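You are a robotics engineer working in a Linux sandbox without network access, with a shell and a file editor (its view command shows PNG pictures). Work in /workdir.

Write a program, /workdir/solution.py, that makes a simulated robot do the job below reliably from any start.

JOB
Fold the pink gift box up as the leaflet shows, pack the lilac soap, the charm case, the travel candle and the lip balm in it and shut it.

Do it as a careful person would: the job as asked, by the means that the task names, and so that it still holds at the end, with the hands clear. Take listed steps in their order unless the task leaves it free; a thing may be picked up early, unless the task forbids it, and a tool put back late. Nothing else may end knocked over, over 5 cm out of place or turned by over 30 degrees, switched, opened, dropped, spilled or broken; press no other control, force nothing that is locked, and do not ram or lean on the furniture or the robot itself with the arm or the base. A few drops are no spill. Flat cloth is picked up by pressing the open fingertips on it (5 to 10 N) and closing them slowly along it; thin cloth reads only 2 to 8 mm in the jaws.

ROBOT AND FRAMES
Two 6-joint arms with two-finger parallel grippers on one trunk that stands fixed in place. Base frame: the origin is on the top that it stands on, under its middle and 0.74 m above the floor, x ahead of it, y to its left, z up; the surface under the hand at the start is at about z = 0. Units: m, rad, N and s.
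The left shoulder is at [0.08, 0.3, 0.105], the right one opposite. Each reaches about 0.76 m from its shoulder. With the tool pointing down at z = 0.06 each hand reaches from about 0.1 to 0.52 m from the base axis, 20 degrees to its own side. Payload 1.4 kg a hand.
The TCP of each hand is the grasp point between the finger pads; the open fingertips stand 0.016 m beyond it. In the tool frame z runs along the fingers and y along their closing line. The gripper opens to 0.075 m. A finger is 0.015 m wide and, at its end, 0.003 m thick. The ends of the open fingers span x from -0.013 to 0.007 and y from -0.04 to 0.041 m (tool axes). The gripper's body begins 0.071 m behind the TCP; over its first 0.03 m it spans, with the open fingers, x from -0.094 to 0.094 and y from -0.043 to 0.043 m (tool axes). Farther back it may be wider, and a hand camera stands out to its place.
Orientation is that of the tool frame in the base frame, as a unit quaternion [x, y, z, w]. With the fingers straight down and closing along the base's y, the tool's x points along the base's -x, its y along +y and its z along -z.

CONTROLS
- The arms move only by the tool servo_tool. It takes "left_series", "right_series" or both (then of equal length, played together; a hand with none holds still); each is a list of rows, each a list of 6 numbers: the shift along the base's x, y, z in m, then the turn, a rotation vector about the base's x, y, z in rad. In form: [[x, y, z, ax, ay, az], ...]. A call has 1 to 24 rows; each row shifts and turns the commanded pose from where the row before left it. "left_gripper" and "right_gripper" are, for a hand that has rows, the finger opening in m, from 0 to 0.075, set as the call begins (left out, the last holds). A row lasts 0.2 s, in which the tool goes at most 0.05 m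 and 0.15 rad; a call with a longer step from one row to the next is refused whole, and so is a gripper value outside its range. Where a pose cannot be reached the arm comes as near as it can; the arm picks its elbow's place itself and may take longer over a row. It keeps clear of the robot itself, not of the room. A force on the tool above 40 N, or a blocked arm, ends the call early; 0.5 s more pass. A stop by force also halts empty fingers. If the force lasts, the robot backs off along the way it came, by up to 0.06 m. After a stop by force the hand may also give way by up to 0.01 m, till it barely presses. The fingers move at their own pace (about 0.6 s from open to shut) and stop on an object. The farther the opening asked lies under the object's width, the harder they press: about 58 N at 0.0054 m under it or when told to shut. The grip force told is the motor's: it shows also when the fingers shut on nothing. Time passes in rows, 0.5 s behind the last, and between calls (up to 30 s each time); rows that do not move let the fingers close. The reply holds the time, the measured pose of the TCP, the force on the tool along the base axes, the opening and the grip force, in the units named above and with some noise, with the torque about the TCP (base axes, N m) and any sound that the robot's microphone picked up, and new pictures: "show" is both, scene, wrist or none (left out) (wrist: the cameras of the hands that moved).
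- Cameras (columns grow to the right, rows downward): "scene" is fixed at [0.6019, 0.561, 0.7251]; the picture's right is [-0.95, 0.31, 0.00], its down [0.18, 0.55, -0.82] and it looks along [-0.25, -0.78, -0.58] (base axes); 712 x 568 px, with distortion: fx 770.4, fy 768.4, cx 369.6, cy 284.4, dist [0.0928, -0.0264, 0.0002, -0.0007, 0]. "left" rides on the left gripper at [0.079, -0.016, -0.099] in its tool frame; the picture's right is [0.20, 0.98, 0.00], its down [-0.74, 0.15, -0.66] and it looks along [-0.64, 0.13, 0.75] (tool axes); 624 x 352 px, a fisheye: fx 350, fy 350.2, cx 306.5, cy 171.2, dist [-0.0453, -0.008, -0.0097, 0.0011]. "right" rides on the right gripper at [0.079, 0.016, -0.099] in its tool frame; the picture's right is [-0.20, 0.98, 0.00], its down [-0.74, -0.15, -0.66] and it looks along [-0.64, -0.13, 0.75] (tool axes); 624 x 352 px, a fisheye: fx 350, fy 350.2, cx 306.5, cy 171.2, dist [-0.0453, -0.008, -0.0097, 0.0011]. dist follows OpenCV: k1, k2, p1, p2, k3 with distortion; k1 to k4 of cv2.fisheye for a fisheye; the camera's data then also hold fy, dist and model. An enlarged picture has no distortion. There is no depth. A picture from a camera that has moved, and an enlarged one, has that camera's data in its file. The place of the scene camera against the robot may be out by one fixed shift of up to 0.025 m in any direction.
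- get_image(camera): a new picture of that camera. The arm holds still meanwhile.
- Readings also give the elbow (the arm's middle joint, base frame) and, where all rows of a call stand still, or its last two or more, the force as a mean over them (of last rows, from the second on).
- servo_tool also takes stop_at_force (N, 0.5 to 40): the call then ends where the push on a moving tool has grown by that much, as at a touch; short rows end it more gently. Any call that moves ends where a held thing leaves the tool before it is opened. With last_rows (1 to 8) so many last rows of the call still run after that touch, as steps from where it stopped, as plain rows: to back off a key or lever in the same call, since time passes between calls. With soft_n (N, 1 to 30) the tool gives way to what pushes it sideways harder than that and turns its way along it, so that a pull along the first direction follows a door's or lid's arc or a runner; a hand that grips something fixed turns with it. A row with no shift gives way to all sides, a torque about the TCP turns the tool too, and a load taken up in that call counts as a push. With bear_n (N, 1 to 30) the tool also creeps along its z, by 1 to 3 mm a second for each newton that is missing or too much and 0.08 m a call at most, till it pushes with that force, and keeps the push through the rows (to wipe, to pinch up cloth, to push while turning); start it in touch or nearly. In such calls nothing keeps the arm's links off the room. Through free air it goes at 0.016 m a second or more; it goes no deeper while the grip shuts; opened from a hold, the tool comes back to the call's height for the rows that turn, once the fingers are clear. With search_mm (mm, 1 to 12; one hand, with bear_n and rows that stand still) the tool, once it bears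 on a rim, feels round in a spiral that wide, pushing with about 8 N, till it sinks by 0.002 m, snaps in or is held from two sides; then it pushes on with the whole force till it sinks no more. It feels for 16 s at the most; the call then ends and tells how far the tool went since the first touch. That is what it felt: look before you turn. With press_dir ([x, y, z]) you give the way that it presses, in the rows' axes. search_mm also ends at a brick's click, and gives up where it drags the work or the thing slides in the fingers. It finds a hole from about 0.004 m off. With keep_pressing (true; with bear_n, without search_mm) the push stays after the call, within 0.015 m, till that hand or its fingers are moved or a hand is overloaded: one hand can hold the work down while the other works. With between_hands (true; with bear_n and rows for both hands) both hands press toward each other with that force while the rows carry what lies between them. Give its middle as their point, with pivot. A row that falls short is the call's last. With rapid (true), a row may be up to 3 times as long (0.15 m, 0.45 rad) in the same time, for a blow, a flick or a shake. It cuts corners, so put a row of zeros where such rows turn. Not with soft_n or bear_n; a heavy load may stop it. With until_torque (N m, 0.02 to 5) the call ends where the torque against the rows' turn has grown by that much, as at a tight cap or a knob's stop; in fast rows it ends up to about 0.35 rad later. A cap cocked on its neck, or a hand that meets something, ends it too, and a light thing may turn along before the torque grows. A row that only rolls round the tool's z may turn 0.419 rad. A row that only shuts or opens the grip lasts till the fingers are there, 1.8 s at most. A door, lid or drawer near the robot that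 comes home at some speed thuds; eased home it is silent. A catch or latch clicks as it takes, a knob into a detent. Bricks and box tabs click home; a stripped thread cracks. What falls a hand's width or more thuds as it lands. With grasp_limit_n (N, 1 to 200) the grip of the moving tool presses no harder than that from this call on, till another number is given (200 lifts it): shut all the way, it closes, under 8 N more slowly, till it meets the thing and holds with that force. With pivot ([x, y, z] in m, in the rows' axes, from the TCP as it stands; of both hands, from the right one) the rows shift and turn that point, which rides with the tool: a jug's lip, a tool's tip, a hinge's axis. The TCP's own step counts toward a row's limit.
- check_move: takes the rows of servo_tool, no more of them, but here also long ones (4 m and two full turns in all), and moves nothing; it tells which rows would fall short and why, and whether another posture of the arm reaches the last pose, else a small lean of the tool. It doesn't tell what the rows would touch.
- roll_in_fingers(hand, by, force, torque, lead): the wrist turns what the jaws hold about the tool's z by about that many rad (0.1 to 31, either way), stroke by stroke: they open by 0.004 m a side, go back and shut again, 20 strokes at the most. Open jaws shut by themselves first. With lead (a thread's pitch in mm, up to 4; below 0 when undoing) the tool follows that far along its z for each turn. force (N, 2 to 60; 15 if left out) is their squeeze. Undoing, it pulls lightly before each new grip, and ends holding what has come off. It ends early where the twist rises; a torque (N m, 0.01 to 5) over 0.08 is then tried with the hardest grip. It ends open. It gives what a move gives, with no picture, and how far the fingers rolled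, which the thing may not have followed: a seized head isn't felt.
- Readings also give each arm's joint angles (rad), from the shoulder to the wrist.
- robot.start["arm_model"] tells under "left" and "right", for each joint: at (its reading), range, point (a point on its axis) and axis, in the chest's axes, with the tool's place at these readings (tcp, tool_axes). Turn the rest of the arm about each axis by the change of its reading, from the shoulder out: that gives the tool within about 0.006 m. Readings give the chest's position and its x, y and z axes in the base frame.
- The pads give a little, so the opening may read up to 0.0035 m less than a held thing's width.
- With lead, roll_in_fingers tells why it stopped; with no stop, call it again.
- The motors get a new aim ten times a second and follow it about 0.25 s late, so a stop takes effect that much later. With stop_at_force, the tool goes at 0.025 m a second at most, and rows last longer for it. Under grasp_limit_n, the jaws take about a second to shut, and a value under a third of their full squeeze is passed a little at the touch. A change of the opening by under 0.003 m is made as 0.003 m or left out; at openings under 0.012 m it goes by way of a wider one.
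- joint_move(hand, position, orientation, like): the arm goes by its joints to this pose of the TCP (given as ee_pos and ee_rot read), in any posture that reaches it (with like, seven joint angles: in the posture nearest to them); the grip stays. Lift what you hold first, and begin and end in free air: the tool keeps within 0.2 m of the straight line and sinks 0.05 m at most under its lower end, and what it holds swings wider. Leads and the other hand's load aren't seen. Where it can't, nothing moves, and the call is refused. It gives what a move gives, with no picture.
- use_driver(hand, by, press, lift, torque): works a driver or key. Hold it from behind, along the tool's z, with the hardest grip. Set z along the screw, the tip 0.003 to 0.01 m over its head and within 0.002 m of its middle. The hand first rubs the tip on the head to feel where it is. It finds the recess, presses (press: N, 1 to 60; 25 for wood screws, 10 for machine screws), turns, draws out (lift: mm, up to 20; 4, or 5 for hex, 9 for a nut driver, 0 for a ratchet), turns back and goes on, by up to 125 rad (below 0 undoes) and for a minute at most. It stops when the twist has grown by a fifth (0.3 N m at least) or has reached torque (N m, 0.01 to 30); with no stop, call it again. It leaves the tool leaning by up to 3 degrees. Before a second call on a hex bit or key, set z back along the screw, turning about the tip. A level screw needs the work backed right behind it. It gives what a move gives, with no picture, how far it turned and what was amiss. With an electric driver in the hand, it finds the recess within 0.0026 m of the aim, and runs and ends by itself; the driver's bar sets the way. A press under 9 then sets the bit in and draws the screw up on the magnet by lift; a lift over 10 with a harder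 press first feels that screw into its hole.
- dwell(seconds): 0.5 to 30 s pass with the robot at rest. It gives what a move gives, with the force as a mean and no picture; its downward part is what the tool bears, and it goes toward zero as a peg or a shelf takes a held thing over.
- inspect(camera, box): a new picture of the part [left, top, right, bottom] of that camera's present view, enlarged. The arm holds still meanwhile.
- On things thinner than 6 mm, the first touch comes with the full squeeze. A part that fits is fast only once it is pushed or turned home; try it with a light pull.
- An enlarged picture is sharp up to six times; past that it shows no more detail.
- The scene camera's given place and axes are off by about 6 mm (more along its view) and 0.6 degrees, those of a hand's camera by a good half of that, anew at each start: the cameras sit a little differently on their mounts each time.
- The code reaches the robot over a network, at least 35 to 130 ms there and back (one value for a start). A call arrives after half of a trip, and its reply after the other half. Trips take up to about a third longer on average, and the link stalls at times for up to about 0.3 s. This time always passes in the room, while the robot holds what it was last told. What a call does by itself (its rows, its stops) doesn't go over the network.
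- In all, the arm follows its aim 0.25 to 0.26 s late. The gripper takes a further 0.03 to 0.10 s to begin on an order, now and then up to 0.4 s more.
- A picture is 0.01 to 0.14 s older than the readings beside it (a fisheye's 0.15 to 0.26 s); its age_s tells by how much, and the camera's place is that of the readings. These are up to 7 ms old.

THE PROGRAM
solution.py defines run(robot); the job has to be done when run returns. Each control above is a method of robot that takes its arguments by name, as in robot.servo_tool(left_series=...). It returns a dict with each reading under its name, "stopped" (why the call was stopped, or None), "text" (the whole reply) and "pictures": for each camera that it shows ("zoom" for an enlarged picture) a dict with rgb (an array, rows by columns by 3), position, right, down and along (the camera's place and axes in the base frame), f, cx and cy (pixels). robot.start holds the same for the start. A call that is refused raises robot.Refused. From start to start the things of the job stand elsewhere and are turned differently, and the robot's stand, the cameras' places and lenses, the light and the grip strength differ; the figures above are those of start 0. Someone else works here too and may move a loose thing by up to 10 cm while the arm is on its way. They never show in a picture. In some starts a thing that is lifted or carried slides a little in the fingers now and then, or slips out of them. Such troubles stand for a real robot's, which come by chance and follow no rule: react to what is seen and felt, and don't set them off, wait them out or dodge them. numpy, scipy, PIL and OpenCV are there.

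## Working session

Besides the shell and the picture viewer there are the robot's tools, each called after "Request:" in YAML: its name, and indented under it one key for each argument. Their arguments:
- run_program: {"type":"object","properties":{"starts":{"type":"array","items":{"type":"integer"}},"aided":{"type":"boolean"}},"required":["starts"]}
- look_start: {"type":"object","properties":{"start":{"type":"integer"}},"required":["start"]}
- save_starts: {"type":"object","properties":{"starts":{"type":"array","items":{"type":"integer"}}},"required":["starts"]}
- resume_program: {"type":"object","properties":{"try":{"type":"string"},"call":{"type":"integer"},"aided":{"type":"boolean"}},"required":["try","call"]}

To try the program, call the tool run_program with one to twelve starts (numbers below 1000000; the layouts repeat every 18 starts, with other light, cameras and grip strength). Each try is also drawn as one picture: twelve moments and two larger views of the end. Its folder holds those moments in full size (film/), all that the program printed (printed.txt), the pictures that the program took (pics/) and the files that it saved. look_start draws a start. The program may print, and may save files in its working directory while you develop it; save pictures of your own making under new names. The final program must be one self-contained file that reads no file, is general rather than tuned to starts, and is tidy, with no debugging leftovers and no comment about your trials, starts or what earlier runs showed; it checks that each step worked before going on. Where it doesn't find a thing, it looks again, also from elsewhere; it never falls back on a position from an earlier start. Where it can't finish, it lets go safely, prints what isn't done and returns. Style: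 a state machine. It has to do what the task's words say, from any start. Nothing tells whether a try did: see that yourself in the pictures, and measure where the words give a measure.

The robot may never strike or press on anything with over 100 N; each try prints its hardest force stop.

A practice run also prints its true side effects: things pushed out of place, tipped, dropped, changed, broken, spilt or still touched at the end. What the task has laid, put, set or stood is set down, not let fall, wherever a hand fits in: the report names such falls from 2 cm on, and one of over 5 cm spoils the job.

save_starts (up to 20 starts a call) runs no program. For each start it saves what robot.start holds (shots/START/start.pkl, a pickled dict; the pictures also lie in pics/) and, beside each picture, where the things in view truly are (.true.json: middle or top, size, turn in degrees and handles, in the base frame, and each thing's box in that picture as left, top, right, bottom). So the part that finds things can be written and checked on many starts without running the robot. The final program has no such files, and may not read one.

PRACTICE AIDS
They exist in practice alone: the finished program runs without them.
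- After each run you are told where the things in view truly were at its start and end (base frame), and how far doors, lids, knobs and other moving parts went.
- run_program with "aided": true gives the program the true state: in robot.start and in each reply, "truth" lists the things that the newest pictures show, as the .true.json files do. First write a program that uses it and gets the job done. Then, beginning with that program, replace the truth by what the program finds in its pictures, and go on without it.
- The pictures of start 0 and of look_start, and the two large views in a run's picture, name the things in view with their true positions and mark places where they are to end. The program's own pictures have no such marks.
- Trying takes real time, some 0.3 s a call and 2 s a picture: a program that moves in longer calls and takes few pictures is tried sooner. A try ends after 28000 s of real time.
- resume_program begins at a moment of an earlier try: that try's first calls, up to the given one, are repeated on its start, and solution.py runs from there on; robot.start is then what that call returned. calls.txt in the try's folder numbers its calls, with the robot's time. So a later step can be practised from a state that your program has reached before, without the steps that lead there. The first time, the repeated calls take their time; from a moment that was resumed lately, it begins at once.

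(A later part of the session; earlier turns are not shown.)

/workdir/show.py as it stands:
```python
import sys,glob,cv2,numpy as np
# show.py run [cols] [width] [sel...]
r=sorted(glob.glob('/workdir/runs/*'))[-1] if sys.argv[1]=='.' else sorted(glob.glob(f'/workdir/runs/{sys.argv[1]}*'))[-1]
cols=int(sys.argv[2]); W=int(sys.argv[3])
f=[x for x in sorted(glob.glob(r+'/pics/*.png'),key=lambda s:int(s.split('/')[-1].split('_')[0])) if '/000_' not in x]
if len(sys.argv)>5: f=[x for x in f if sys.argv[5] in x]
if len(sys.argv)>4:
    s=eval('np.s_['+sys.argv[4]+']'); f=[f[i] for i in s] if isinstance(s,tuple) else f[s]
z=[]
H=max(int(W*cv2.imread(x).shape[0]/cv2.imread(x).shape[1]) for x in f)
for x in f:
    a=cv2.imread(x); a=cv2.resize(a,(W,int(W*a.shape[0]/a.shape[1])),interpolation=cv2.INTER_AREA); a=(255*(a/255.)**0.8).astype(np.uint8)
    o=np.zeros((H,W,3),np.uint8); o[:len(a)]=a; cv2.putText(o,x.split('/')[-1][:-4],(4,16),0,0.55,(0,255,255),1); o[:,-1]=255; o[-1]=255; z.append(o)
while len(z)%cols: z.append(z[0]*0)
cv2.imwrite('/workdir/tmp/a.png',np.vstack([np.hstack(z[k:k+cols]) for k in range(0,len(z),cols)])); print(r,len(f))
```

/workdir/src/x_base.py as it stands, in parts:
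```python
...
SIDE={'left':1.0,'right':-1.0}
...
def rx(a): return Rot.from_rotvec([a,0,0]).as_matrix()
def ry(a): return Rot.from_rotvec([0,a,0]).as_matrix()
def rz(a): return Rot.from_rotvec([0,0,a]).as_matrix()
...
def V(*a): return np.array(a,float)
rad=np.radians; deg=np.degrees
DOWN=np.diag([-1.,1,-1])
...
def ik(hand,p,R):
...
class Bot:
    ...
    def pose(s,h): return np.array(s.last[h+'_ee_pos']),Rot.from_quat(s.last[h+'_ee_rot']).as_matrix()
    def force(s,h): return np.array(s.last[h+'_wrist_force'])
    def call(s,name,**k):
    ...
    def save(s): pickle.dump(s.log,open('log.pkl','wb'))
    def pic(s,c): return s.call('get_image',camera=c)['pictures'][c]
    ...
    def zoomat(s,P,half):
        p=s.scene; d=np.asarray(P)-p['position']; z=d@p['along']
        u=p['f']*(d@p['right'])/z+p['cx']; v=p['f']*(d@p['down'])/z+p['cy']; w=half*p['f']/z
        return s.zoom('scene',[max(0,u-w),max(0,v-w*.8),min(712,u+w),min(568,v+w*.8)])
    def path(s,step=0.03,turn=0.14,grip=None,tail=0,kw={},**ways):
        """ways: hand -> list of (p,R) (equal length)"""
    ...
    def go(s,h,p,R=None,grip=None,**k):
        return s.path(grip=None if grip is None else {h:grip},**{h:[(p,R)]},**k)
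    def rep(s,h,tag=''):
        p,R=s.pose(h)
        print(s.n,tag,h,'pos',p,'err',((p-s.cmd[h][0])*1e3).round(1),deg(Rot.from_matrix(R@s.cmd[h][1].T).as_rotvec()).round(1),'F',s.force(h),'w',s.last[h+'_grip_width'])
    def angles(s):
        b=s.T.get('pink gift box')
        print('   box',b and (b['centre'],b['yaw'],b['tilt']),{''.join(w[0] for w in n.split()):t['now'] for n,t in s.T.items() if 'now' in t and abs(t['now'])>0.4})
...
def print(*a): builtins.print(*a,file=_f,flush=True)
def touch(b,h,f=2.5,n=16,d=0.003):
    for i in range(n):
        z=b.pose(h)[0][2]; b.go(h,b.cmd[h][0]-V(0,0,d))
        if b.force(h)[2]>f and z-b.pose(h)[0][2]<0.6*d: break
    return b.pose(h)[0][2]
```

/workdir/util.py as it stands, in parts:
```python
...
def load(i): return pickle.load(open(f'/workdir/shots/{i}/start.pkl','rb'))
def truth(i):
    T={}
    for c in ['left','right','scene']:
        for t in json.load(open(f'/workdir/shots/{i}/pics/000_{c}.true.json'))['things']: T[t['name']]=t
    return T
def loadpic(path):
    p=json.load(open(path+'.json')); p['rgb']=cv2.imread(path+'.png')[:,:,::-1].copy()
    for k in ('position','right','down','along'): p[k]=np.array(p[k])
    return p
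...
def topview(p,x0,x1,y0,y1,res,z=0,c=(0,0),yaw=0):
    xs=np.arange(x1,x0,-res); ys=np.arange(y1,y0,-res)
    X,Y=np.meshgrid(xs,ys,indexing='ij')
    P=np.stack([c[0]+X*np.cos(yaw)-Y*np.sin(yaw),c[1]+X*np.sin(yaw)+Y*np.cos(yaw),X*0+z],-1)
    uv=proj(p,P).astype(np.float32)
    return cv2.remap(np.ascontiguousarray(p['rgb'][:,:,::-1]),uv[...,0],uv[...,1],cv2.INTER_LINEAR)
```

```bash
cd /workdir && cat > tmp/t.py <<'E'
import os; os.chdir('/workdir/tmp')
exec(open('../src/x_base.py').read().split('import builtins')[0])
for c in [V(0.234,0.074,0),V(0.28,0,0),V(0.25,0.15,0),V(0.25,0.25,0)]:
  print(c)
  for lean in (0,15,30):
    o=[]
    for th in (20,30,60,90,110,120,130,140,150):
        R=rx(rad(th-90))@DOWN@ry(rad(-lean))
        p=c+V(0.04,0.0915+0.028*np.cos(rad(th)),0.028*np.sin(rad(th)))
        o.append(round(float(ik('left',p,R)[1]),2))
    print(lean,R[:,2],o)
E
python3 tmp/t.py
```

```text
[0.234 0.074 0.   ]
0 [ 0.     0.866 -0.5  ] [0.36, 0.5, 0.78, 0.6, 0.38, 0.25, 0.1, -0.06, -0.23]
15 [ 0.2588  0.8365 -0.483 ] [0.3, 0.44, 0.54, 0.79, 0.58, 0.44, 0.28, 0.11, -0.08]
30 [ 0.5    0.75  -0.433] [0.09, 0.13, 0.31, 0.58, 0.79, 0.64, 0.47, 0.29, 0.09]
[0.28 0.   0.  ]
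0 [ 0.     0.866 -0.5  ] [0.32, 0.5, 0.89, 0.52, 0.2, 0.01, -0.2, -0.46, -0.8]
15 [ 0.2588  0.8365 -0.483 ] [0.42, 0.48, 0.75, 0.77, 0.44, 0.25, 0.04, -0.19, -0.46]
30 [ 0.5    0.75  -0.433] [0.18, 0.23, 0.51, 0.89, 0.69, 0.5, 0.29, 0.06, -0.19]
[0.25 0.15 0.  ]
0 [ 0.     0.866 -0.5  ] [0.21, 0.39, 0.64, 0.61, 0.49, 0.4, 0.28, 0.15, -0.01]
15 [ 0.2588  0.8365 -0.483 ] [0.37, 0.49, 0.65, 0.72, 0.72, 0.62, 0.5, 0.36, 0.18]
30 [ 0.5    0.75  -0.433] [0.27, 0.42, 0.41, 0.5, 0.61, 0.69, 0.69, 0.58, 0.42]
[0.25 0.25 0.  ]
0 [ 0.     0.866 -0.5  ] [-0.13, 0.04, 0.43, 0.61, 0.63, 0.6, 0.54, 0.46, 0.32]
15 [ 0.2588  0.8365 -0.483 ] [0.05, 0.25, 0.66, 0.71, 0.67, 0.68, 0.7, 0.64, 0.51]
30 [ 0.5    0.75  -0.433] [0.28, 0.48, 0.64, 0.48, 0.44, 0.43, 0.45, 0.48, 0.41]
```

```bash
cd /workdir && cat > exp/e8.py <<'E'
def run(robot):
    b=Bot(robot); b.scene=b.pic('scene'); b.angles()
    def box(): return V(*b.T['pink gift box']['centre'][:2],0),rz(rad(b.T['pink gift box']['yaw']-90))
    c,Y=box(); h='left'; g=0.03; dz=V(0,0,0)
    RR=rz(rad(60))@ry(rad(-10))@DOWN
    b.path(left=[(V(0.369,0.265,0.08),DOWN),(V(0.369,0.265,0.024),DOWN)],right=[(c+Y@V(0.04,-0.1,0.08),RR),(c+Y@V(0.04,-0.1,0.03),RR)],grip={h:0.075,'right':0},step=0.04)
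    b.path(left=[b.cmd[h]],right=[(c+Y@V(0.04,-0.102,0.0),RR)],grip={h:0.04},step=0.01)
    b.path(left=[(V(0.369,0.265,0.05),DOWN),(V(0.3,0.55,0.05),DOWN),(V(0.3,0.55,0.024),DOWN)],step=0.045); b.go(h,b.cmd[h][0],grip=0.075)
    def P(u,v,z,tilt):
        R=Y@rx(rad(-tilt))@DOWN
        return (c+Y@V(u,v,z)-R@V(0,g/2,0.016)+dz,R)
    u=0.04; e=0.1347
    b.path(left=[(V(0.3,0.55,0.1),DOWN),P(u,e+0.008,0.04,8)],step=0.045)
    b.path(left=[P(u,e+0.008,0.02,8),P(u,e+0.008,0.002,8)],grip={h:g}); touch(b,h); dz=b.cmd[h][0]-P(u,e+0.008,0,8)[0]+V(0,0,0.003); print(dz)
    b.go(h,*P(u,e-0.022,0,8),step=0.01); b.rep(h); b.angles()
    b.go(h,*P(u,e-0.025,0.035,8),step=0.01); b.rep(h); b.angles(); b.pic(h)
    for t in (25,45,60):
        b.go(h,*P(u,e-0.025,0.035,t),step=0.01); b.rep(h); b.angles()
    b.pic(h)
    if b.T['pink gift box']['tilt']<3: return
    def A(th,z=0.0,lean=None):
        lean=np.interp(th,[70,130],[0,22]) if lean is None else lean
        return c+Y@V(u,0.0915+0.03*np.cos(rad(th)),z+0.03*np.sin(rad(th))),Y@rx(rad(th-90))@DOWN@ry(rad(-lean))
    b.go('right',c+Y@V(0.04,-0.102,0.06),RR); b.angles()
    b.path(right=[(V(0.3,-0.3,0.15),DOWN)],left=[A(30,0.025)],step=0.045,grip={h:0}); b.rep(h); b.angles(); b.pic(h)
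    for th in (45,70,90,110,130):
        b.path(left=[A(t,-0.002) for t in range(max(30,th-50),th+1,5)[::-2][::-1]],grip={h:0}); b.rep(h,th); b.angles()
        b.path(left=[A(t,0.004) for t in range(th,max(29,th-41),-10)],grip={h:0.04}); b.angles()
        a=b.T['right side']['now']; c,Y=box()
        if a<10: break
        if th<130:
            b.go(h,*A(max(30,a),0.002))
            b.go(h,b.cmd[h][0],grip=0)
    b.pic(h)
    b.call('dwell',seconds=3); b.angles()
    b.call('dwell',seconds=10); b.angles()
    b.zoomat(c+V(0,0.05,0.02),0.15)
    b.save()
E
./mk src/x_base.py exp/e8.py
```

```text
(no output)
```

Request:
resume_program:
  try: "010_start15"
  call: 2
  aided: true

```text
start 15: the program ran to its end; ended at 46 s after 25 calls; force stops 0; side effects: pamper box right side is still touched; picture: runs/015_start15/film.png
truly, at the start (base frame, m): pink gift box middle [0.198, 0.074, 0.002], turned 91.0 degrees; lilac soap middle [0.235, -0.197, 0.013], turned -100.0 degrees; pink gift box inside top [0.197, 0.074, 0.003], turned 91.0 degrees; charm case middle [0.198, -0.108, 0.015], turned -169.0 degrees; travel candle middle [0.369, 0.265, 0.014], turned 104.0 degrees; lip balm middle [0.21, 0.448, 0.012], turned -155.0 degrees; pink gift box right front ear middle [0.286, 0.189, 0.002], turned to -0.0 degrees (shut 90.0, open 0.0); pink gift box inner wall middle [0.336, 0.078, 0.002], turned to 0.0 degrees (shut 90.0, open 0.0); pink gift box right side middle [0.196, 0.187, 0.002], turned to 0.0 degrees (shut 90.0, open 0.0); pink gift box wall top middle [0.311, 0.077, 0.002], turned to -0.0 degrees (shut 90.0, open 0.0); pink gift box front wall middle [0.287, 0.076, 0.002], turned to -0.0 degrees (shut 90.0, open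 0.0); pink gift box left front ear middle [0.291, -0.036, 0.002], turned to -0.0 degrees (shut 90.0, open 0.0); pink gift box right back ear middle [0.108, 0.185, 0.002], turned to 0.0 degrees (shut 90.0, open 0.0); pink gift box left side middle [0.201, -0.039, 0.002], turned to 0.0 degrees (shut 90.0, open 0.0); pink gift box back wall middle [0.11, 0.072, 0.002], turned to -0.0 degrees (shut 90.0, open 0.0); pink gift box left back ear middle [0.113, -0.041, 0.002], turned to 0.0 degrees (shut 90.0, open 0.0)
truly, at the end (base frame, m): pink gift box middle [0.24, 0.064, 0.002], turned 90.0 degrees; lilac soap middle [0.235, -0.197, 0.013], turned -100.0 degrees; pink gift box inside top [0.238, 0.064, 0.003], turned 90.0 degrees; charm case middle [0.198, -0.108, 0.015], turned -169.0 degrees; travel candle middle [0.301, 0.545, 0.014], turned 104.0 degrees; lip balm middle [0.21, 0.448, 0.012], turned -155.0 degrees; pink gift box right side middle [0.239, 0.177, 0.002], turned to -0.0 degrees (shut 90.0, open 0.0); pink gift box right front ear middle [0.329, 0.178, 0.002], turned to 0.2 degrees (shut 90.0, open 0.0); pink gift box right back ear middle [0.151, 0.176, 0.002], turned to 0.3 degrees (shut 90.0, open 0.0); pink gift box front wall middle [0.328, 0.065, 0.002], turned to 0.2 degrees (shut 90.0, open 0.0); pink gift box wall top middle [0.353, 0.065, 0.002], turned to 0.0 degrees (shut 90.0, open 0.0); pink gift box inner wall middle [0.377, 0.065, 0.002], turned to 0.0 degrees (shut 90.0, open 0.0); pink gift box back wall middle [0.151, 0.064, 0.002], turned to 0.0 degrees (shut 90.0, open 0.0); pink gift box right lid wing middle [0.065, 0.166, 0.002], turned to 0.0 degrees (shut 90.0, open 0.0); pink gift box left side middle [0.24, -0.049,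 0.002], turned to 1.1 degrees (shut 90.0, open 0.0); pink gift box lid middle [0.068, 0.063, 0.002], turned to -0.0 degrees (shut 90.0, open 0.0)
truly, parts that move: pink gift box right front ear turns from 90 (shut) to 0 (open) degrees: -0 at the start, -0 to 0.2 on the way, 0.2 at the end; pink gift box inner wall turns from 90 (shut) to 0 (open) degrees: 0 at the start, 0 to 0 on the way, 0 at the end; pink gift box right side turns from 90 (shut) to 0 (open) degrees: 0 at the start, 0 to 1.2 on the way, -0 at the end; pink gift box wall top turns from 90 (shut) to 0 (open) degrees: -0 at the start, -0 to -0 on the way, 0 at the end; pink gift box front wall turns from 90 (shut) to 0 (open) degrees: -0 at the start, -0 to 0.4 on the way, 0.2 at the end; pink gift box left front ear turns from 90 (shut) to 0 (open) degrees: -0 at the start, -0 to 0.1 on the way, 0.1 at the end; pink gift box right back ear turns from 90 (shut) to 0 (open) degrees: 0 at the start, 0 to 0.4 on the way, 0.3 at the end; pink gift box left side turns from 90 (shut) to 0 (open) degrees: 0 at the start, 0 to 6.4 on the way, 1.1 at the end
```

```bash
cd /workdir && ./out 170; python3 show.py . 3 520 1:
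```

```text
   box ([0.235, 0.074, 0.002], 92.0, 0) {}
[ 0.     0.    -0.001]
10  left pos [0.2706 0.1901 0.0177] err [-0.9 14.7  0.8] [ 2.6 -0.7 -0.1] F [-1.   6.1  2.2] w 0.03
   box ([0.235, 0.073, 0.002], 92.0, 0) {}
11  left pos [0.2666 0.1874 0.0442] err [-5.  15.  -7.7] [ 3.5  0.9 -0.3] F [-0.6  4.4 -1.2] w 0.0303
   box ([0.233, 0.071, 0.012], 94.0, 6) {'ls': 6.4, 'bw': 1.8, 'rs': 1.0}
13  left pos [0.2673 0.1938 0.0486] err [-4.1 15.6 -6.2] [5.4 1.2 0.3] F [ 0.9  3.6 -0.4] w 0.0303
   box ([0.233, 0.071, 0.012], 94.0, 6) {'ls': 6.4, 'bw': 1.8, 'rs': 1.1}
14  left pos [0.2715 0.2008 0.0469] err [ 0.4 15.1 -9. ] [ 6.1 -0.5  0.2] F [-0.7  4.6  0.6] w 0.0303
   box ([0.237, 0.069, 0.01], 92.0, 6) {'ls': 5.5, 'bw': 1.4, 'rs': 1.2}
15  left pos [0.2741 0.2045 0.043 ] err [  3.2  13.1 -12. ] [ 5.9 -1.7 -0.6] F [-0.6  5.1  0.7] w 0.0303
   box ([0.239, 0.067, 0.009], 91.0, 5) {'ls': 4.7, 'bw': 1.0, 'rs': 1.2}
   box ([0.239, 0.064, 0.002], 90.0, 0) {'ls': 1.1, 'rs': 1.0}
18  left pos [0.2722 0.1946 0.04  ] err [1.3 1.8 0. ] [ 1.  -0.2 -0.1] F [-0.4  0.1  1.5] w 0.0
   box ([0.239, 0.064, 0.002], 90.0, 0) {'ls': 1.1, 'rs': 1.0}
20 45 left pos [0.2718 0.1871 0.0185] err [ 0.8 -0.9 -0.7] [-0.5  0.2  0. ] F [0.5 0.7 0.2] w 0.0
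   box ([0.239, 0.064, 0.002], 90.0, 0) {'ls': 1.1, 'rs': 1.0}
   box ([0.24, 0.064, 0.002], 90.0, 0) {'ls': 1.1}
   box ([0.24, 0.064, 0.002], 90.0, 0) {'ls': 1.1}
   box ([0.24, 0.064, 0.002], 90.0, 0) {'ls': 1.1}
/workdir/runs/015_start15 5
```

View /workdir/tmp/a.png

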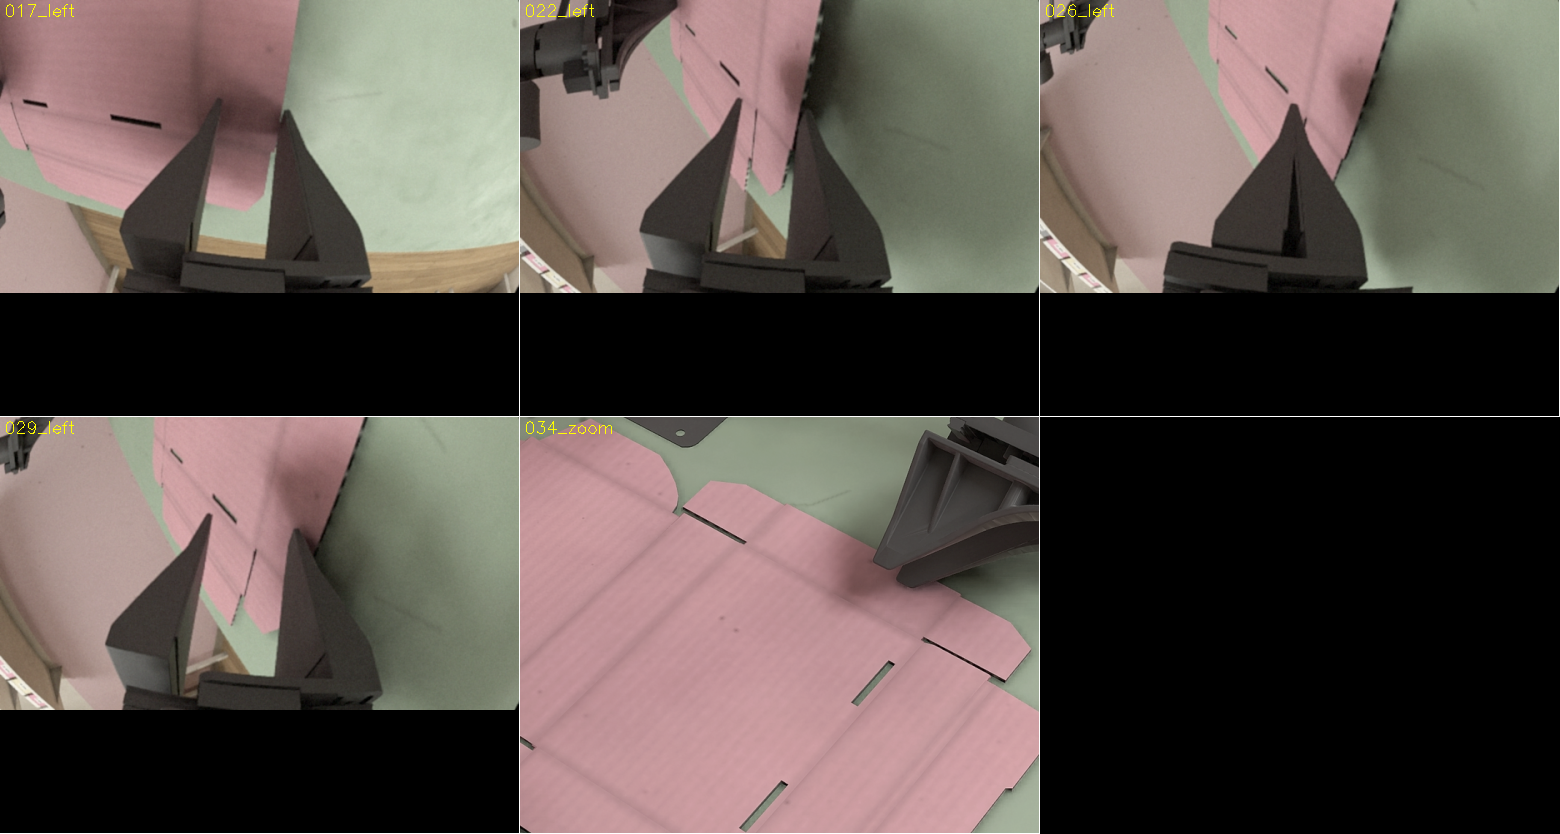

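```bash
cd /workdir && sed -n 1,16p runs/015_start15/calls.txt | tr '\n' ';' && cat > exp/e9.py <<'E'
def run(robot):
    b=Bot(robot); b.scene=b.pic('scene'); b.angles()
    def box(): return V(*b.T['pink gift box']['centre'][:2],0),rz(rad(b.T['pink gift box']['yaw']-90))
    c,Y=V(0.235,0.074,0),rz(rad(2)); h='left'; g=0.03; dz=V(0,0,-0.001)
    RR=rz(rad(60))@ry(rad(-10))@DOWN
    def P(u,v,z,tilt,lean=0):
        R=Y@rx(rad(-tilt))@DOWN@ry(rad(-lean))
        return (c+Y@V(u,v,z)-R@V(0,g/2,0.016)+dz,R)
    u=0.04; e=0.1347
    b.cmd[h]=P(u,e-0.022,0,8); b.cmd['right']=(c+Y@V(0.04,-0.102,0.0),RR)
    b.go(h,*P(u,e-0.025,0.035,8),step=0.01); b.rep(h); b.angles()
    b.go(h,*P(u,e-0.027,0.05,8,30),step=0.01); b.rep(h); b.angles(); b.pic(h)
    for t in (30,50,70):
        b.go(h,*P(u,e-0.027,0.05,t,30),step=0.01); b.rep(h); b.angles()
    b.pic(h)
    b.go(h,*P(u,e-0.037,0.05,70,5),step=0.01); b.rep(h); b.angles(); b.pic(h)
    if b.T['pink gift box']['tilt']<3: return
    b.go(h,b.cmd[h][0],grip=0); b.rep(h); b.angles(); c,Y=box()
    if b.last['left_grip_width']<0.0003 and b.force(h)[1]>3: return
    def A(th,z=0.0,lean=None):
        lean=np.interp(th,[70,130],[5,22]) if lean is None else lean
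        return c+Y@V(u,0.0915+0.03*np.cos(rad(th)),z+0.03*np.sin(rad(th))),Y@rx(rad(th-90))@DOWN@ry(rad(-lean))
    b.path(right=[(b.cmd['right'][0]+V(0,0,0.06),RR),(V(0.3,-0.3,0.15),DOWN)],step=0.045); b.angles()
    for th in (45,70,90,110,130):
        ln=np.interp(th,[70,130],[5,22])
        b.path(left=[A(t,-0.002,ln) for t in range(max(30,th-50),th+1,5)[::-2][::-1]],grip={h:0}); b.rep(h,th); b.angles()
        if b.T['right side']['now']<10: break
        b.path(left=[A(t,0.004,ln) for t in range(th,max(29,th-41),-10)],grip={h:0.04}); b.angles()
        a=b.T['right side']['now']; c,Y=box()
        if th<130:
            b.go(h,*A(max(30,a),0.002,np.interp(th+20,[70,130],[5,22])))
            b.go(h,b.cmd[h][0],grip=0)
    b.pic(h)
    b.call('dwell',seconds=3); b.angles()
    b.call('dwell',seconds=10); b.angles()
    b.zoomat(c+V(0,0.05,0.02),0.15)
    b.save()
E
./mk src/x_base.py exp/e9.py
```

```text
1 5.4 s servo_tool;2 6.6 s servo_tool;3 6.7 s get_image;4 8.4 s servo_tool;5 9.8 s servo_tool;6 12.2 s servo_tool;7 13.3 s servo_tool;8 15.9 s servo_tool;9 16.9 s servo_tool;10 17.8 s servo_tool;11 18.6 s servo_tool;12 20.0 s servo_tool;13 21.5 s servo_tool;14 21.6 s get_image;15 22.8 s servo_tool;16 24.1 s servo_tool;
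```

Request:
resume_program:
  try: "015_start15"
  call: 12
  aided: true

```text
start 15: the program ran to its end; ended at 29 s after 10 calls; force stops 0; side effects: pamper box left side is still touched; picture: runs/016_start15/film.png
truly, at the start (base frame, m): pink gift box middle [0.198, 0.074, 0.002], turned 91.0 degrees; lilac soap middle [0.235, -0.197, 0.013], turned -100.0 degrees; pink gift box inside top [0.197, 0.074, 0.003], turned 91.0 degrees; charm case middle [0.198, -0.108, 0.015], turned -169.0 degrees; travel candle middle [0.369, 0.265, 0.014], turned 104.0 degrees; lip balm middle [0.21, 0.448, 0.012], turned -155.0 degrees; pink gift box right front ear middle [0.286, 0.189, 0.002], turned to -0.0 degrees (shut 90.0, open 0.0); pink gift box inner wall middle [0.336, 0.078, 0.002], turned to 0.0 degrees (shut 90.0, open 0.0); pink gift box right side middle [0.196, 0.187, 0.002], turned to 0.0 degrees (shut 90.0, open 0.0); pink gift box wall top middle [0.311, 0.077, 0.002], turned to -0.0 degrees (shut 90.0, open 0.0); pink gift box front wall middle [0.287, 0.076, 0.002], turned to -0.0 degrees (shut 90.0, open 0.0); pink gift box left front ear middle [0.291, -0.036, 0.002], turned to -0.0 degrees (shut 90.0, open 0.0); pink gift box right back ear middle [0.108, 0.185, 0.002], turned to 0.0 degrees (shut 90.0, open 0.0); pink gift box left side middle [0.201, -0.039, 0.002], turned to 0.0 degrees (shut 90.0, open 0.0); pink gift box back wall middle [0.11, 0.072, 0.002], turned to -0.0 degrees (shut 90.0, open 0.0); pink gift box left back ear middle [0.113, -0.041, 0.002], turned to 0.0 degrees (shut 90.0, open 0.0)
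truly, at the end (base frame, m): pink gift box middle [0.233, 0.072, 0.002], turned 94.0 degrees; lilac soap middle [0.235, -0.197, 0.013], turned -100.0 degrees; pink gift box inside top [0.231, 0.072, 0.003], turned 94.0 degrees; charm case middle [0.198, -0.108, 0.015], turned -169.0 degrees; travel candle middle [0.301, 0.545, 0.014], turned 104.0 degrees; lip balm middle [0.21, 0.448, 0.012], turned -155.0 degrees; pink gift box left side middle [0.24, -0.041, 0.002], turned to -0.0 degrees (shut 90.0, open 0.0); pink gift box left front ear middle [0.33, -0.035, 0.002], turned to 0.1 degrees (shut 90.0, open 0.0); pink gift box right side middle [0.226, 0.185, 0.002], turned to 1.1 degrees (shut 90.0, open 0.0); pink gift box right front ear middle [0.316, 0.19, 0.002], turned to -0.1 degrees (shut 90.0, open 0.0); pink gift box front wall middle [0.321, 0.077, 0.002], turned to 0.2 degrees (shut 90.0, open 0.0); pink gift box wall top middle [0.346, 0.079, 0.002], turned to 0.0 degrees (shut 90.0, open 0.0); pink gift box left back ear middle [0.153, -0.046, 0.002], turned to 0.3 degrees (shut 90.0, open 0.0); pink gift box inner wall middle [0.37, 0.081, 0.002], turned to 0.0 degrees (shut 90.0, open 0.0); pink gift box right back ear middle [0.139, 0.179, 0.002], turned to 0.3 degrees (shut 90.0, open 0.0); pink gift box back wall middle [0.145, 0.066, 0.002], turned to -0.0 degrees (shut 90.0, open 0.0)
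truly, parts that move: pink gift box right front ear turns from 90 (shut) to 0 (open) degrees: -0 at the start, -0.1 to -0 on the way, -0.1 at the end; pink gift box inner wall turns from 90 (shut) to 0 (open) degrees: 0 at the start, 0 to 0 on the way, 0 at the end; pink gift box right side turns from 90 (shut) to 0 (open) degrees: 0 at the start, 0 to 1.1 on the way, 1.1 at the end; pink gift box wall top turns from 90 (shut) to 0 (open) degrees: -0 at the start, -0 to -0 on the way, 0 at the end; pink gift box front wall turns from 90 (shut) to 0 (open) degrees: -0 at the start, -0 to 0.2 on the way, 0.2 at the end; pink gift box left front ear turns from 90 (shut) to 0 (open) degrees: -0 at the start, -0 to 0.1 on the way, 0.1 at the end; pink gift box right back ear turns from 90 (shut) to 0 (open) degrees: 0 at the start, 0 to 0.4 on the way, 0.3 at the end; pink gift box left side turns from 90 (shut) to 0 (open) degrees: 0 at the start, 0 to 6.4 on the way, -0 at the end
```

```bash
cd /workdir && ./out 170; python3 show.py . 3 520 1:
```

```text
   box ([0.235, 0.073, 0.002], 92.0, 0) {}
2  left pos [0.2667 0.1875 0.0444] err [-4.9 15.1 -7.5] [ 3.5  0.9 -0.3] F [-0.3  3.  -2.2] w 0.0303
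   box ([0.233, 0.071, 0.012], 94.0, 6) {'rs': 1.0, 'ls': 6.4, 'bw': 1.8, 'llw': 0.7}
3  left pos [0.2638 0.1698 0.0656] err [ 0.1 -0.   0.8] [-0.1  0.6 -0.3] F [ 2.8 -1.3  0.8] w 0.03
   box ([0.233, 0.072, 0.002], 94.0, 0) {'rs': 1.1, 'llw': 1.0}
5  left pos [0.2633 0.1767 0.0693] err [-0.1  0.   0.8] [0.2 0.1 0.5] F [ 0.2 -0.5  0.7] w 0.03
   box ([0.233, 0.072, 0.002], 94.0, 0) {'rs': 1.1, 'llw': 1.0}
6  left pos [0.2641 0.1846 0.0711] err [0.9 0.9 1.7] [ 0.5 -0.5  0. ] F [ 1.1 -1.4  1.8] w 0.03
   box ([0.233, 0.072, 0.002], 94.0, 0) {'rs': 1.1, 'llw': 1.0}
7  left pos [0.2647 0.1909 0.0677] err [ 1.8  0.3 -0.1] [ 0.9 -0.1  0. ] F [1.3 1.3 0.9] w 0.03
   box ([0.233, 0.072, 0.002], 94.0, 0) {'rs': 1.1, 'llw': 1.0}
9  left pos [0.2667 0.1836 0.0666] err [-3.1  0.8 -1.9] [0.7 0.1 0.4] F [-2.  -1.5  0.5] w 0.03
   box ([0.233, 0.072, 0.002], 94.0, 0) {'rs': 1.1, 'llw': 1.0}
/workdir/runs/016_start15 3
```

View /workdir/tmp/a.png

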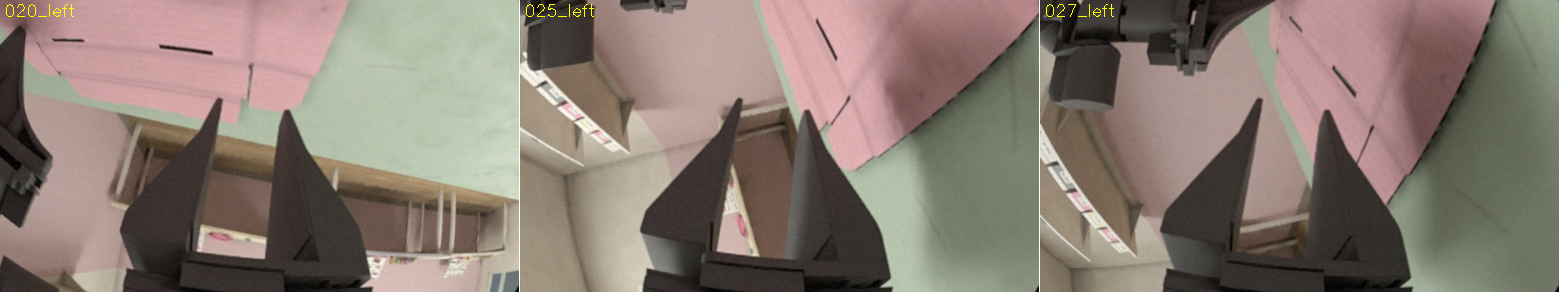

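```bash
cd /workdir && cat > exp/e10.py <<'E'
def run(robot):
    b=Bot(robot); b.scene=b.pic('scene'); b.angles()
    def box(): return V(*b.T['pink gift box']['centre'][:2],0),rz(rad(b.T['pink gift box']['yaw']-90))
    c,Y=V(0.235,0.074,0),rz(rad(2)); h='left'; g=0.03; dz=V(0,0,-0.001)
    RR=rz(rad(60))@ry(rad(-10))@DOWN
    def P(u,v,z,tilt,lean=0):
        R=Y@rx(rad(-tilt))@DOWN@ry(rad(-lean))
        return (c+Y@V(u,v,z)-R@V(0,g/2,0.016)+dz,R)
    u=0.04; e=0.1347
    b.cmd[h]=P(u,e-0.022,0,8); b.cmd['right']=(c+Y@V(0.04,-0.102,0.0),RR)
    def A(th,r,tilt=8): return P(u+0.004,-0.0915+r*np.cos(rad(th)),r*np.sin(rad(th)),tilt)
    th0=0
    for th in (10,20,30,40,50):
        b.path(left=[A(t,0.2262-0.026) for t in (th-5,th)],step=0.01); b.rep(h,th); b.angles()
        if b.T['left side']['now']<th-14: break
    b.pic(h)
    b.go(h,*A(th,0.26)); b.angles()
    b.call('dwell',seconds=3); b.angles()
    a=b.T['left side']['now']
    if a>6:
        g=0
        b.path(left=[A(a+10,0.26,30),A(max(a-12,2),0.25,55),A(max(a-12,2),0.2,60)],grip={h:0}); b.angles()
        b.go('right',b.cmd['right'][0]-V(0,0.005,0),rx(rad(15))@RR)
        for th in (60,80):
            b.path(left=[A(t,0.2,70) for t in np.linspace(a,th,5)]); b.rep(h,th); b.angles()
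            b.path(left=[A(t,0.2,70) for t in np.linspace(th,th-45,4)]); b.angles(); a=th-45
        b.pic('scene')
    b.save()
E
./mk src/x_base.py exp/e10.py
```

```text
(no output)
```

Request:
resume_program:
  try: "015_start15"
  call: 12
  aided: true

```text
start 15: the program ran to its end; ended at 29 s after 7 calls; force stops 0; side effects: pamper box left side is still touched; picture: runs/017_start15/film.png
truly, at the start (base frame, m): pink gift box middle [0.198, 0.074, 0.002], turned 91.0 degrees; lilac soap middle [0.235, -0.197, 0.013], turned -100.0 degrees; pink gift box inside top [0.197, 0.074, 0.003], turned 91.0 degrees; charm case middle [0.198, -0.108, 0.015], turned -169.0 degrees; travel candle middle [0.369, 0.265, 0.014], turned 104.0 degrees; lip balm middle [0.21, 0.448, 0.012], turned -155.0 degrees; pink gift box right front ear middle [0.286, 0.189, 0.002], turned to -0.0 degrees (shut 90.0, open 0.0); pink gift box inner wall middle [0.336, 0.078, 0.002], turned to 0.0 degrees (shut 90.0, open 0.0); pink gift box right side middle [0.196, 0.187, 0.002], turned to 0.0 degrees (shut 90.0, open 0.0); pink gift box wall top middle [0.311, 0.077, 0.002], turned to -0.0 degrees (shut 90.0, open 0.0); pink gift box front wall middle [0.287, 0.076, 0.002], turned to -0.0 degrees (shut 90.0, open 0.0); pink gift box left front ear middle [0.291, -0.036, 0.002], turned to -0.0 degrees (shut 90.0, open 0.0); pink gift box right back ear middle [0.108, 0.185, 0.002], turned to 0.0 degrees (shut 90.0, open 0.0); pink gift box left side middle [0.201, -0.039, 0.002], turned to 0.0 degrees (shut 90.0, open 0.0); pink gift box back wall middle [0.11, 0.072, 0.002], turned to -0.0 degrees (shut 90.0, open 0.0); pink gift box left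 back ear middle [0.113, -0.041, 0.002], turned to 0.0 degrees (shut 90.0, open 0.0)
truly, at the end (base frame, m): pink gift box middle [0.234, 0.073, 0.002], turned 93.0 degrees; lilac soap middle [0.235, -0.197, 0.013], turned -100.0 degrees; pink gift box inside top [0.233, 0.073, 0.003], turned 93.0 degrees; charm case middle [0.198, -0.108, 0.015], turned -169.0 degrees; travel candle middle [0.301, 0.545, 0.014], turned 104.0 degrees; lip balm middle [0.21, 0.448, 0.012], turned -155.0 degrees; pink gift box left side middle [0.24, -0.04, 0.002], turned to 0.0 degrees (shut 90.0, open 0.0); pink gift box left front ear middle [0.33, -0.035, 0.002], turned to 0.2 degrees (shut 90.0, open 0.0); pink gift box front wall middle [0.323, 0.077, 0.002], turned to 0.2 degrees (shut 90.0, open 0.0); pink gift box wall top middle [0.347, 0.079, 0.002], turned to -0.0 degrees (shut 90.0, open 0.0); pink gift box left back ear middle [0.152, -0.044, 0.002], turned to 0.3 degrees (shut 90.0, open 0.0); pink gift box inner wall middle [0.372, 0.08, 0.002], turned to -0.0 degrees (shut 90.0, open 0.0); pink gift box right front ear middle [0.319, 0.19, 0.002], turned to 0.0 degrees (shut 90.0, open 0.0); pink gift box right side middle [0.229, 0.186, 0.002], turned to 0.0 degrees (shut 90.0, open 0.0); pink gift box back wall middle [0.146, 0.069, 0.002], turned to 0.1 degrees (shut 90.0, open 0.0); pink gift box right back ear middle [0.141, 0.181, 0.002], turned to 0.1 degrees (shut 90.0, open 0.0)
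truly, parts that move: pink gift box right front ear turns from 90 (shut) to 0 (open) degrees: -0 at the start, -0 to -0 on the way, 0 at the end; pink gift box inner wall turns from 90 (shut) to 0 (open) degrees: 0 at the start, 0 to 0 on the way, -0 at the end; pink gift box right side turns from 90 (shut) to 0 (open) degrees: 0 at the start, 0 to 5.5 on the way, 0 at the end; pink gift box wall top turns from 90 (shut) to 0 (open) degrees: -0 at the start, -0 to -0 on the way, -0 at the end; pink gift box front wall turns from 90 (shut) to 0 (open) degrees: -0 at the start, -0 to 0.3 on the way, 0.2 at the end; pink gift box left front ear turns from 90 (shut) to 0 (open) degrees: -0 at the start, -0 to 0.2 on the way, 0.2 at the end; pink gift box right back ear turns from 90 (shut) to 0 (open) degrees: 0 at the start, 0 to 0.4 on the way, 0.1 at the end; pink gift box left side turns from 90 (shut) to 0 (open) degrees: 0 at the start, 0 to 13.8 on the way, 0 at the end
```

```bash
cd /workdir && ./out 170; python3 show.py . 3 520 1:
```

```text
   box ([0.235, 0.073, 0.002], 92.0, 0) {}
2 10 left pos [0.2697 0.1872 0.0434] err [-6.  18.7 -8.3] [ 4.3  1.3 -0.4] F [ 0.   4.7 -1.9] w 0.0303
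   box ([0.234, 0.072, 0.012], 93.0, 6) {'rs': 0.9, 'ls': 6.3, 'bw': 1.8}
3 20 left pos [0.2701 0.1804 0.0771] err [-5.9 20.9 -8.3] [ 5.   1.6 -0.4] F [0.4 5.1 0.1] w 0.0303
   box ([0.234, 0.07, 0.024], 93.0, 14) {'rs': 5.5, 'ls': 13.8, 'bw': 2.7}
4 30 left pos [0.2768 0.1489 0.1117] err [ 0.2  4.2 -5.3] [ 1.1 -0.2 -0.1] F [-0.7  1.2 -2.2] w 0.03
   box ([0.234, 0.073, 0.002], 93.0, 0) {}
   box ([0.234, 0.073, 0.002], 93.0, 0) {}
   box ([0.234, 0.073, 0.002], 93.0, 0) {}
/workdir/runs/017_start15 1
```

```bash
cd /workdir && cat > tmp/t.py <<'E'
import sys; sys.path.insert(0,'/workdir')
from util import *
out=[]
res=0.004
for i in range(18):
    s=load(i); T=truth(i); P=s['pictures']
    def tv(c):
        p=loadpic(f'/workdir/shots/{i}/pics/000_{c}'); return topview(p,-0.2,0.7,-0.8,0.8,res)
    a=tv('scene')
    for c in ('left','right'):
        w=tv(c); m=(a.sum(2)==0)
        yy=np.arange(0.8,-0.8,-res)[None,:]*np.ones((a.shape[0],1))
        m&=(yy>0) if c=='left' else (yy<=0)
        a[m]=(w[m]*0.8).astype(np.uint8)
    px=lambda x,y:(int((0.8-y)/res),int((0.7-x)/res))
    for x in (0,0.2,0.4): cv2.line(a,px(x,0.8),px(x,-0.8),(255,255,0),1)
    cv2.line(a,px(0.7,0),px(-0.2,0),(255,255,0),1)
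    for n in ('lilac soap','charm case','travel candle','lip balm'):
        if n in T: cv2.circle(a,px(*T[n]['centre'][:2]),7,(0,0,255),2)
    cv2.putText(a,str(i),(4,20),0,0.7,(0,255,255),2); a[:,-1]=255; a[-1]=255
    out.append(a)
out+= [out[0]*0]*2
cv2.imwrite('/workdir/tmp/a.png',np.vstack([np.hstack(out[k:k+4]) for k in range(0,20,4)]))
E
python3 tmp/t.py
```

```text
(no output)
```

View /workdir/tmp/a.png

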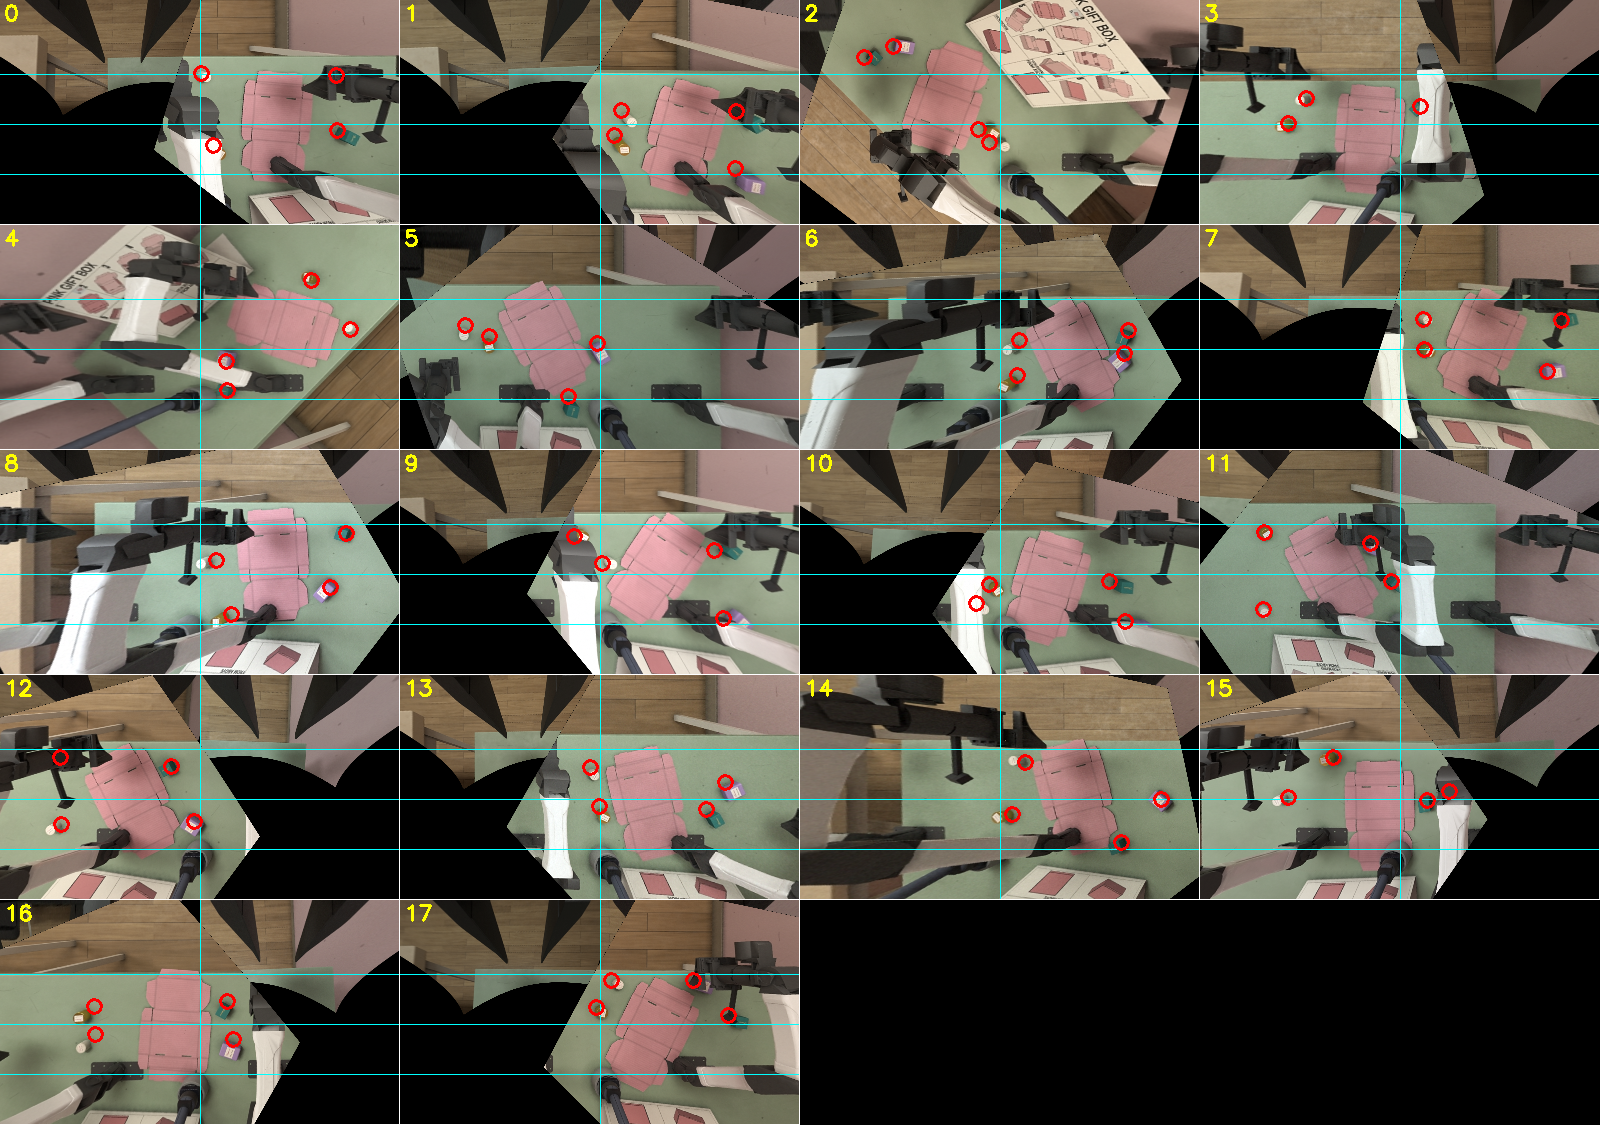

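```bash
cd /workdir && cat > exp/e11.py <<'E'
def run(robot):
    b=Bot(robot); b.scene=b.pic('scene'); b.angles()
    def box(): return V(*b.T['pink gift box']['centre'][:2],0),rz(rad(b.T['pink gift box']['yaw']-90))
    c,Y=box(); h='left'; g=0.03
    RR=rz(rad(60))@ry(rad(-10))@DOWN; RL=rz(rad(-60))@ry(rad(-10))@DOWN
    b.cmd['right']=(c+Y@V(0.04,-0.102,0.0),RR)
    b.path(left=[(V(0.3,0.55,0.1),DOWN),(c+Y@V(0.04,0.11,0.06),RL)],step=0.045)
    b.path(left=[(c+Y@V(0.04,0.11,0.004),RL)],right=[(c+Y@V(0.04,-0.102,0.008),RR)],grip={h:0},step=0.015)
    for i in range(3):
        d=V(0.405-box()[0][0]+0.01,0,0)
        if d[0]<0.014: break
        b.path(**{k:[(b.cmd[k][0]+d,None)] for k in SIDE},step=0.02); b.angles(); b.rep('left'); b.rep('right')
    b.path(**{k:[(b.pose(k)[0],None),(b.pose(k)[0]+V(0,0,0.06),None)] for k in SIDE}); b.angles()
    c,Y=box()
    def P(u,v,z,tilt,lean=0):
        R=Y@rx(rad(-tilt))@DOWN@ry(rad(-lean))
        return (c+Y@V(u,v,z),R)
    u=0.047; e=0.1347
    b.path(right=[(V(0.3,-0.3,0.15),DOWN)],left=[P(u,e+0.03,0.03,65,10)],step=0.045,grip={h:g}); b.pic(h)
    b.path(left=[P(u,e+0.02,0.012,65,10),P(u,e-0.012,0.008,65,10)],step=0.015); b.rep(h); b.angles(); b.pic(h)
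    b.path(left=[P(u,e-0.014,0.04,70,10)],grip={h:0},step=0.01); b.rep(h); b.angles(); b.pic(h)
    c=V(0.25,0.1,0)
    def A(th,z=0.0,lean=10):
        return c+Y@V(u,0.0915+0.03*np.cos(rad(th)),z+0.03*np.sin(rad(th))),Y@rx(rad(th-90))@DOWN@ry(rad(-lean))
    b.go(h,*A(25,0.02)); b.rep(h); b.angles()
    for th in (45,70,90,110,130):
        b.path(left=[A(t,-0.002) for t in range(max(30,th-50),th+1,5)[::-2][::-1]],grip={h:0}); b.rep(h,th); b.angles()
        if b.T['right side']['now']<10: break
        b.path(left=[A(t,0.004) for t in range(th,max(29,th-41),-10)],grip={h:0.04}); b.angles()
        a=b.T['right side']['now']; c,Y=box()
        if th<130:
            b.go(h,*A(max(30,a),0.002))
            b.go(h,b.cmd[h][0],grip=0)
    b.pic(h)
    b.call('dwell',seconds=3); b.angles()
    b.call('dwell',seconds=10); b.angles()
    b.zoomat(c+V(0,0.05,0.02),0.15)
    b.save()
E
./mk src/x_base.py exp/e11.py
```

```text
(no output)
```

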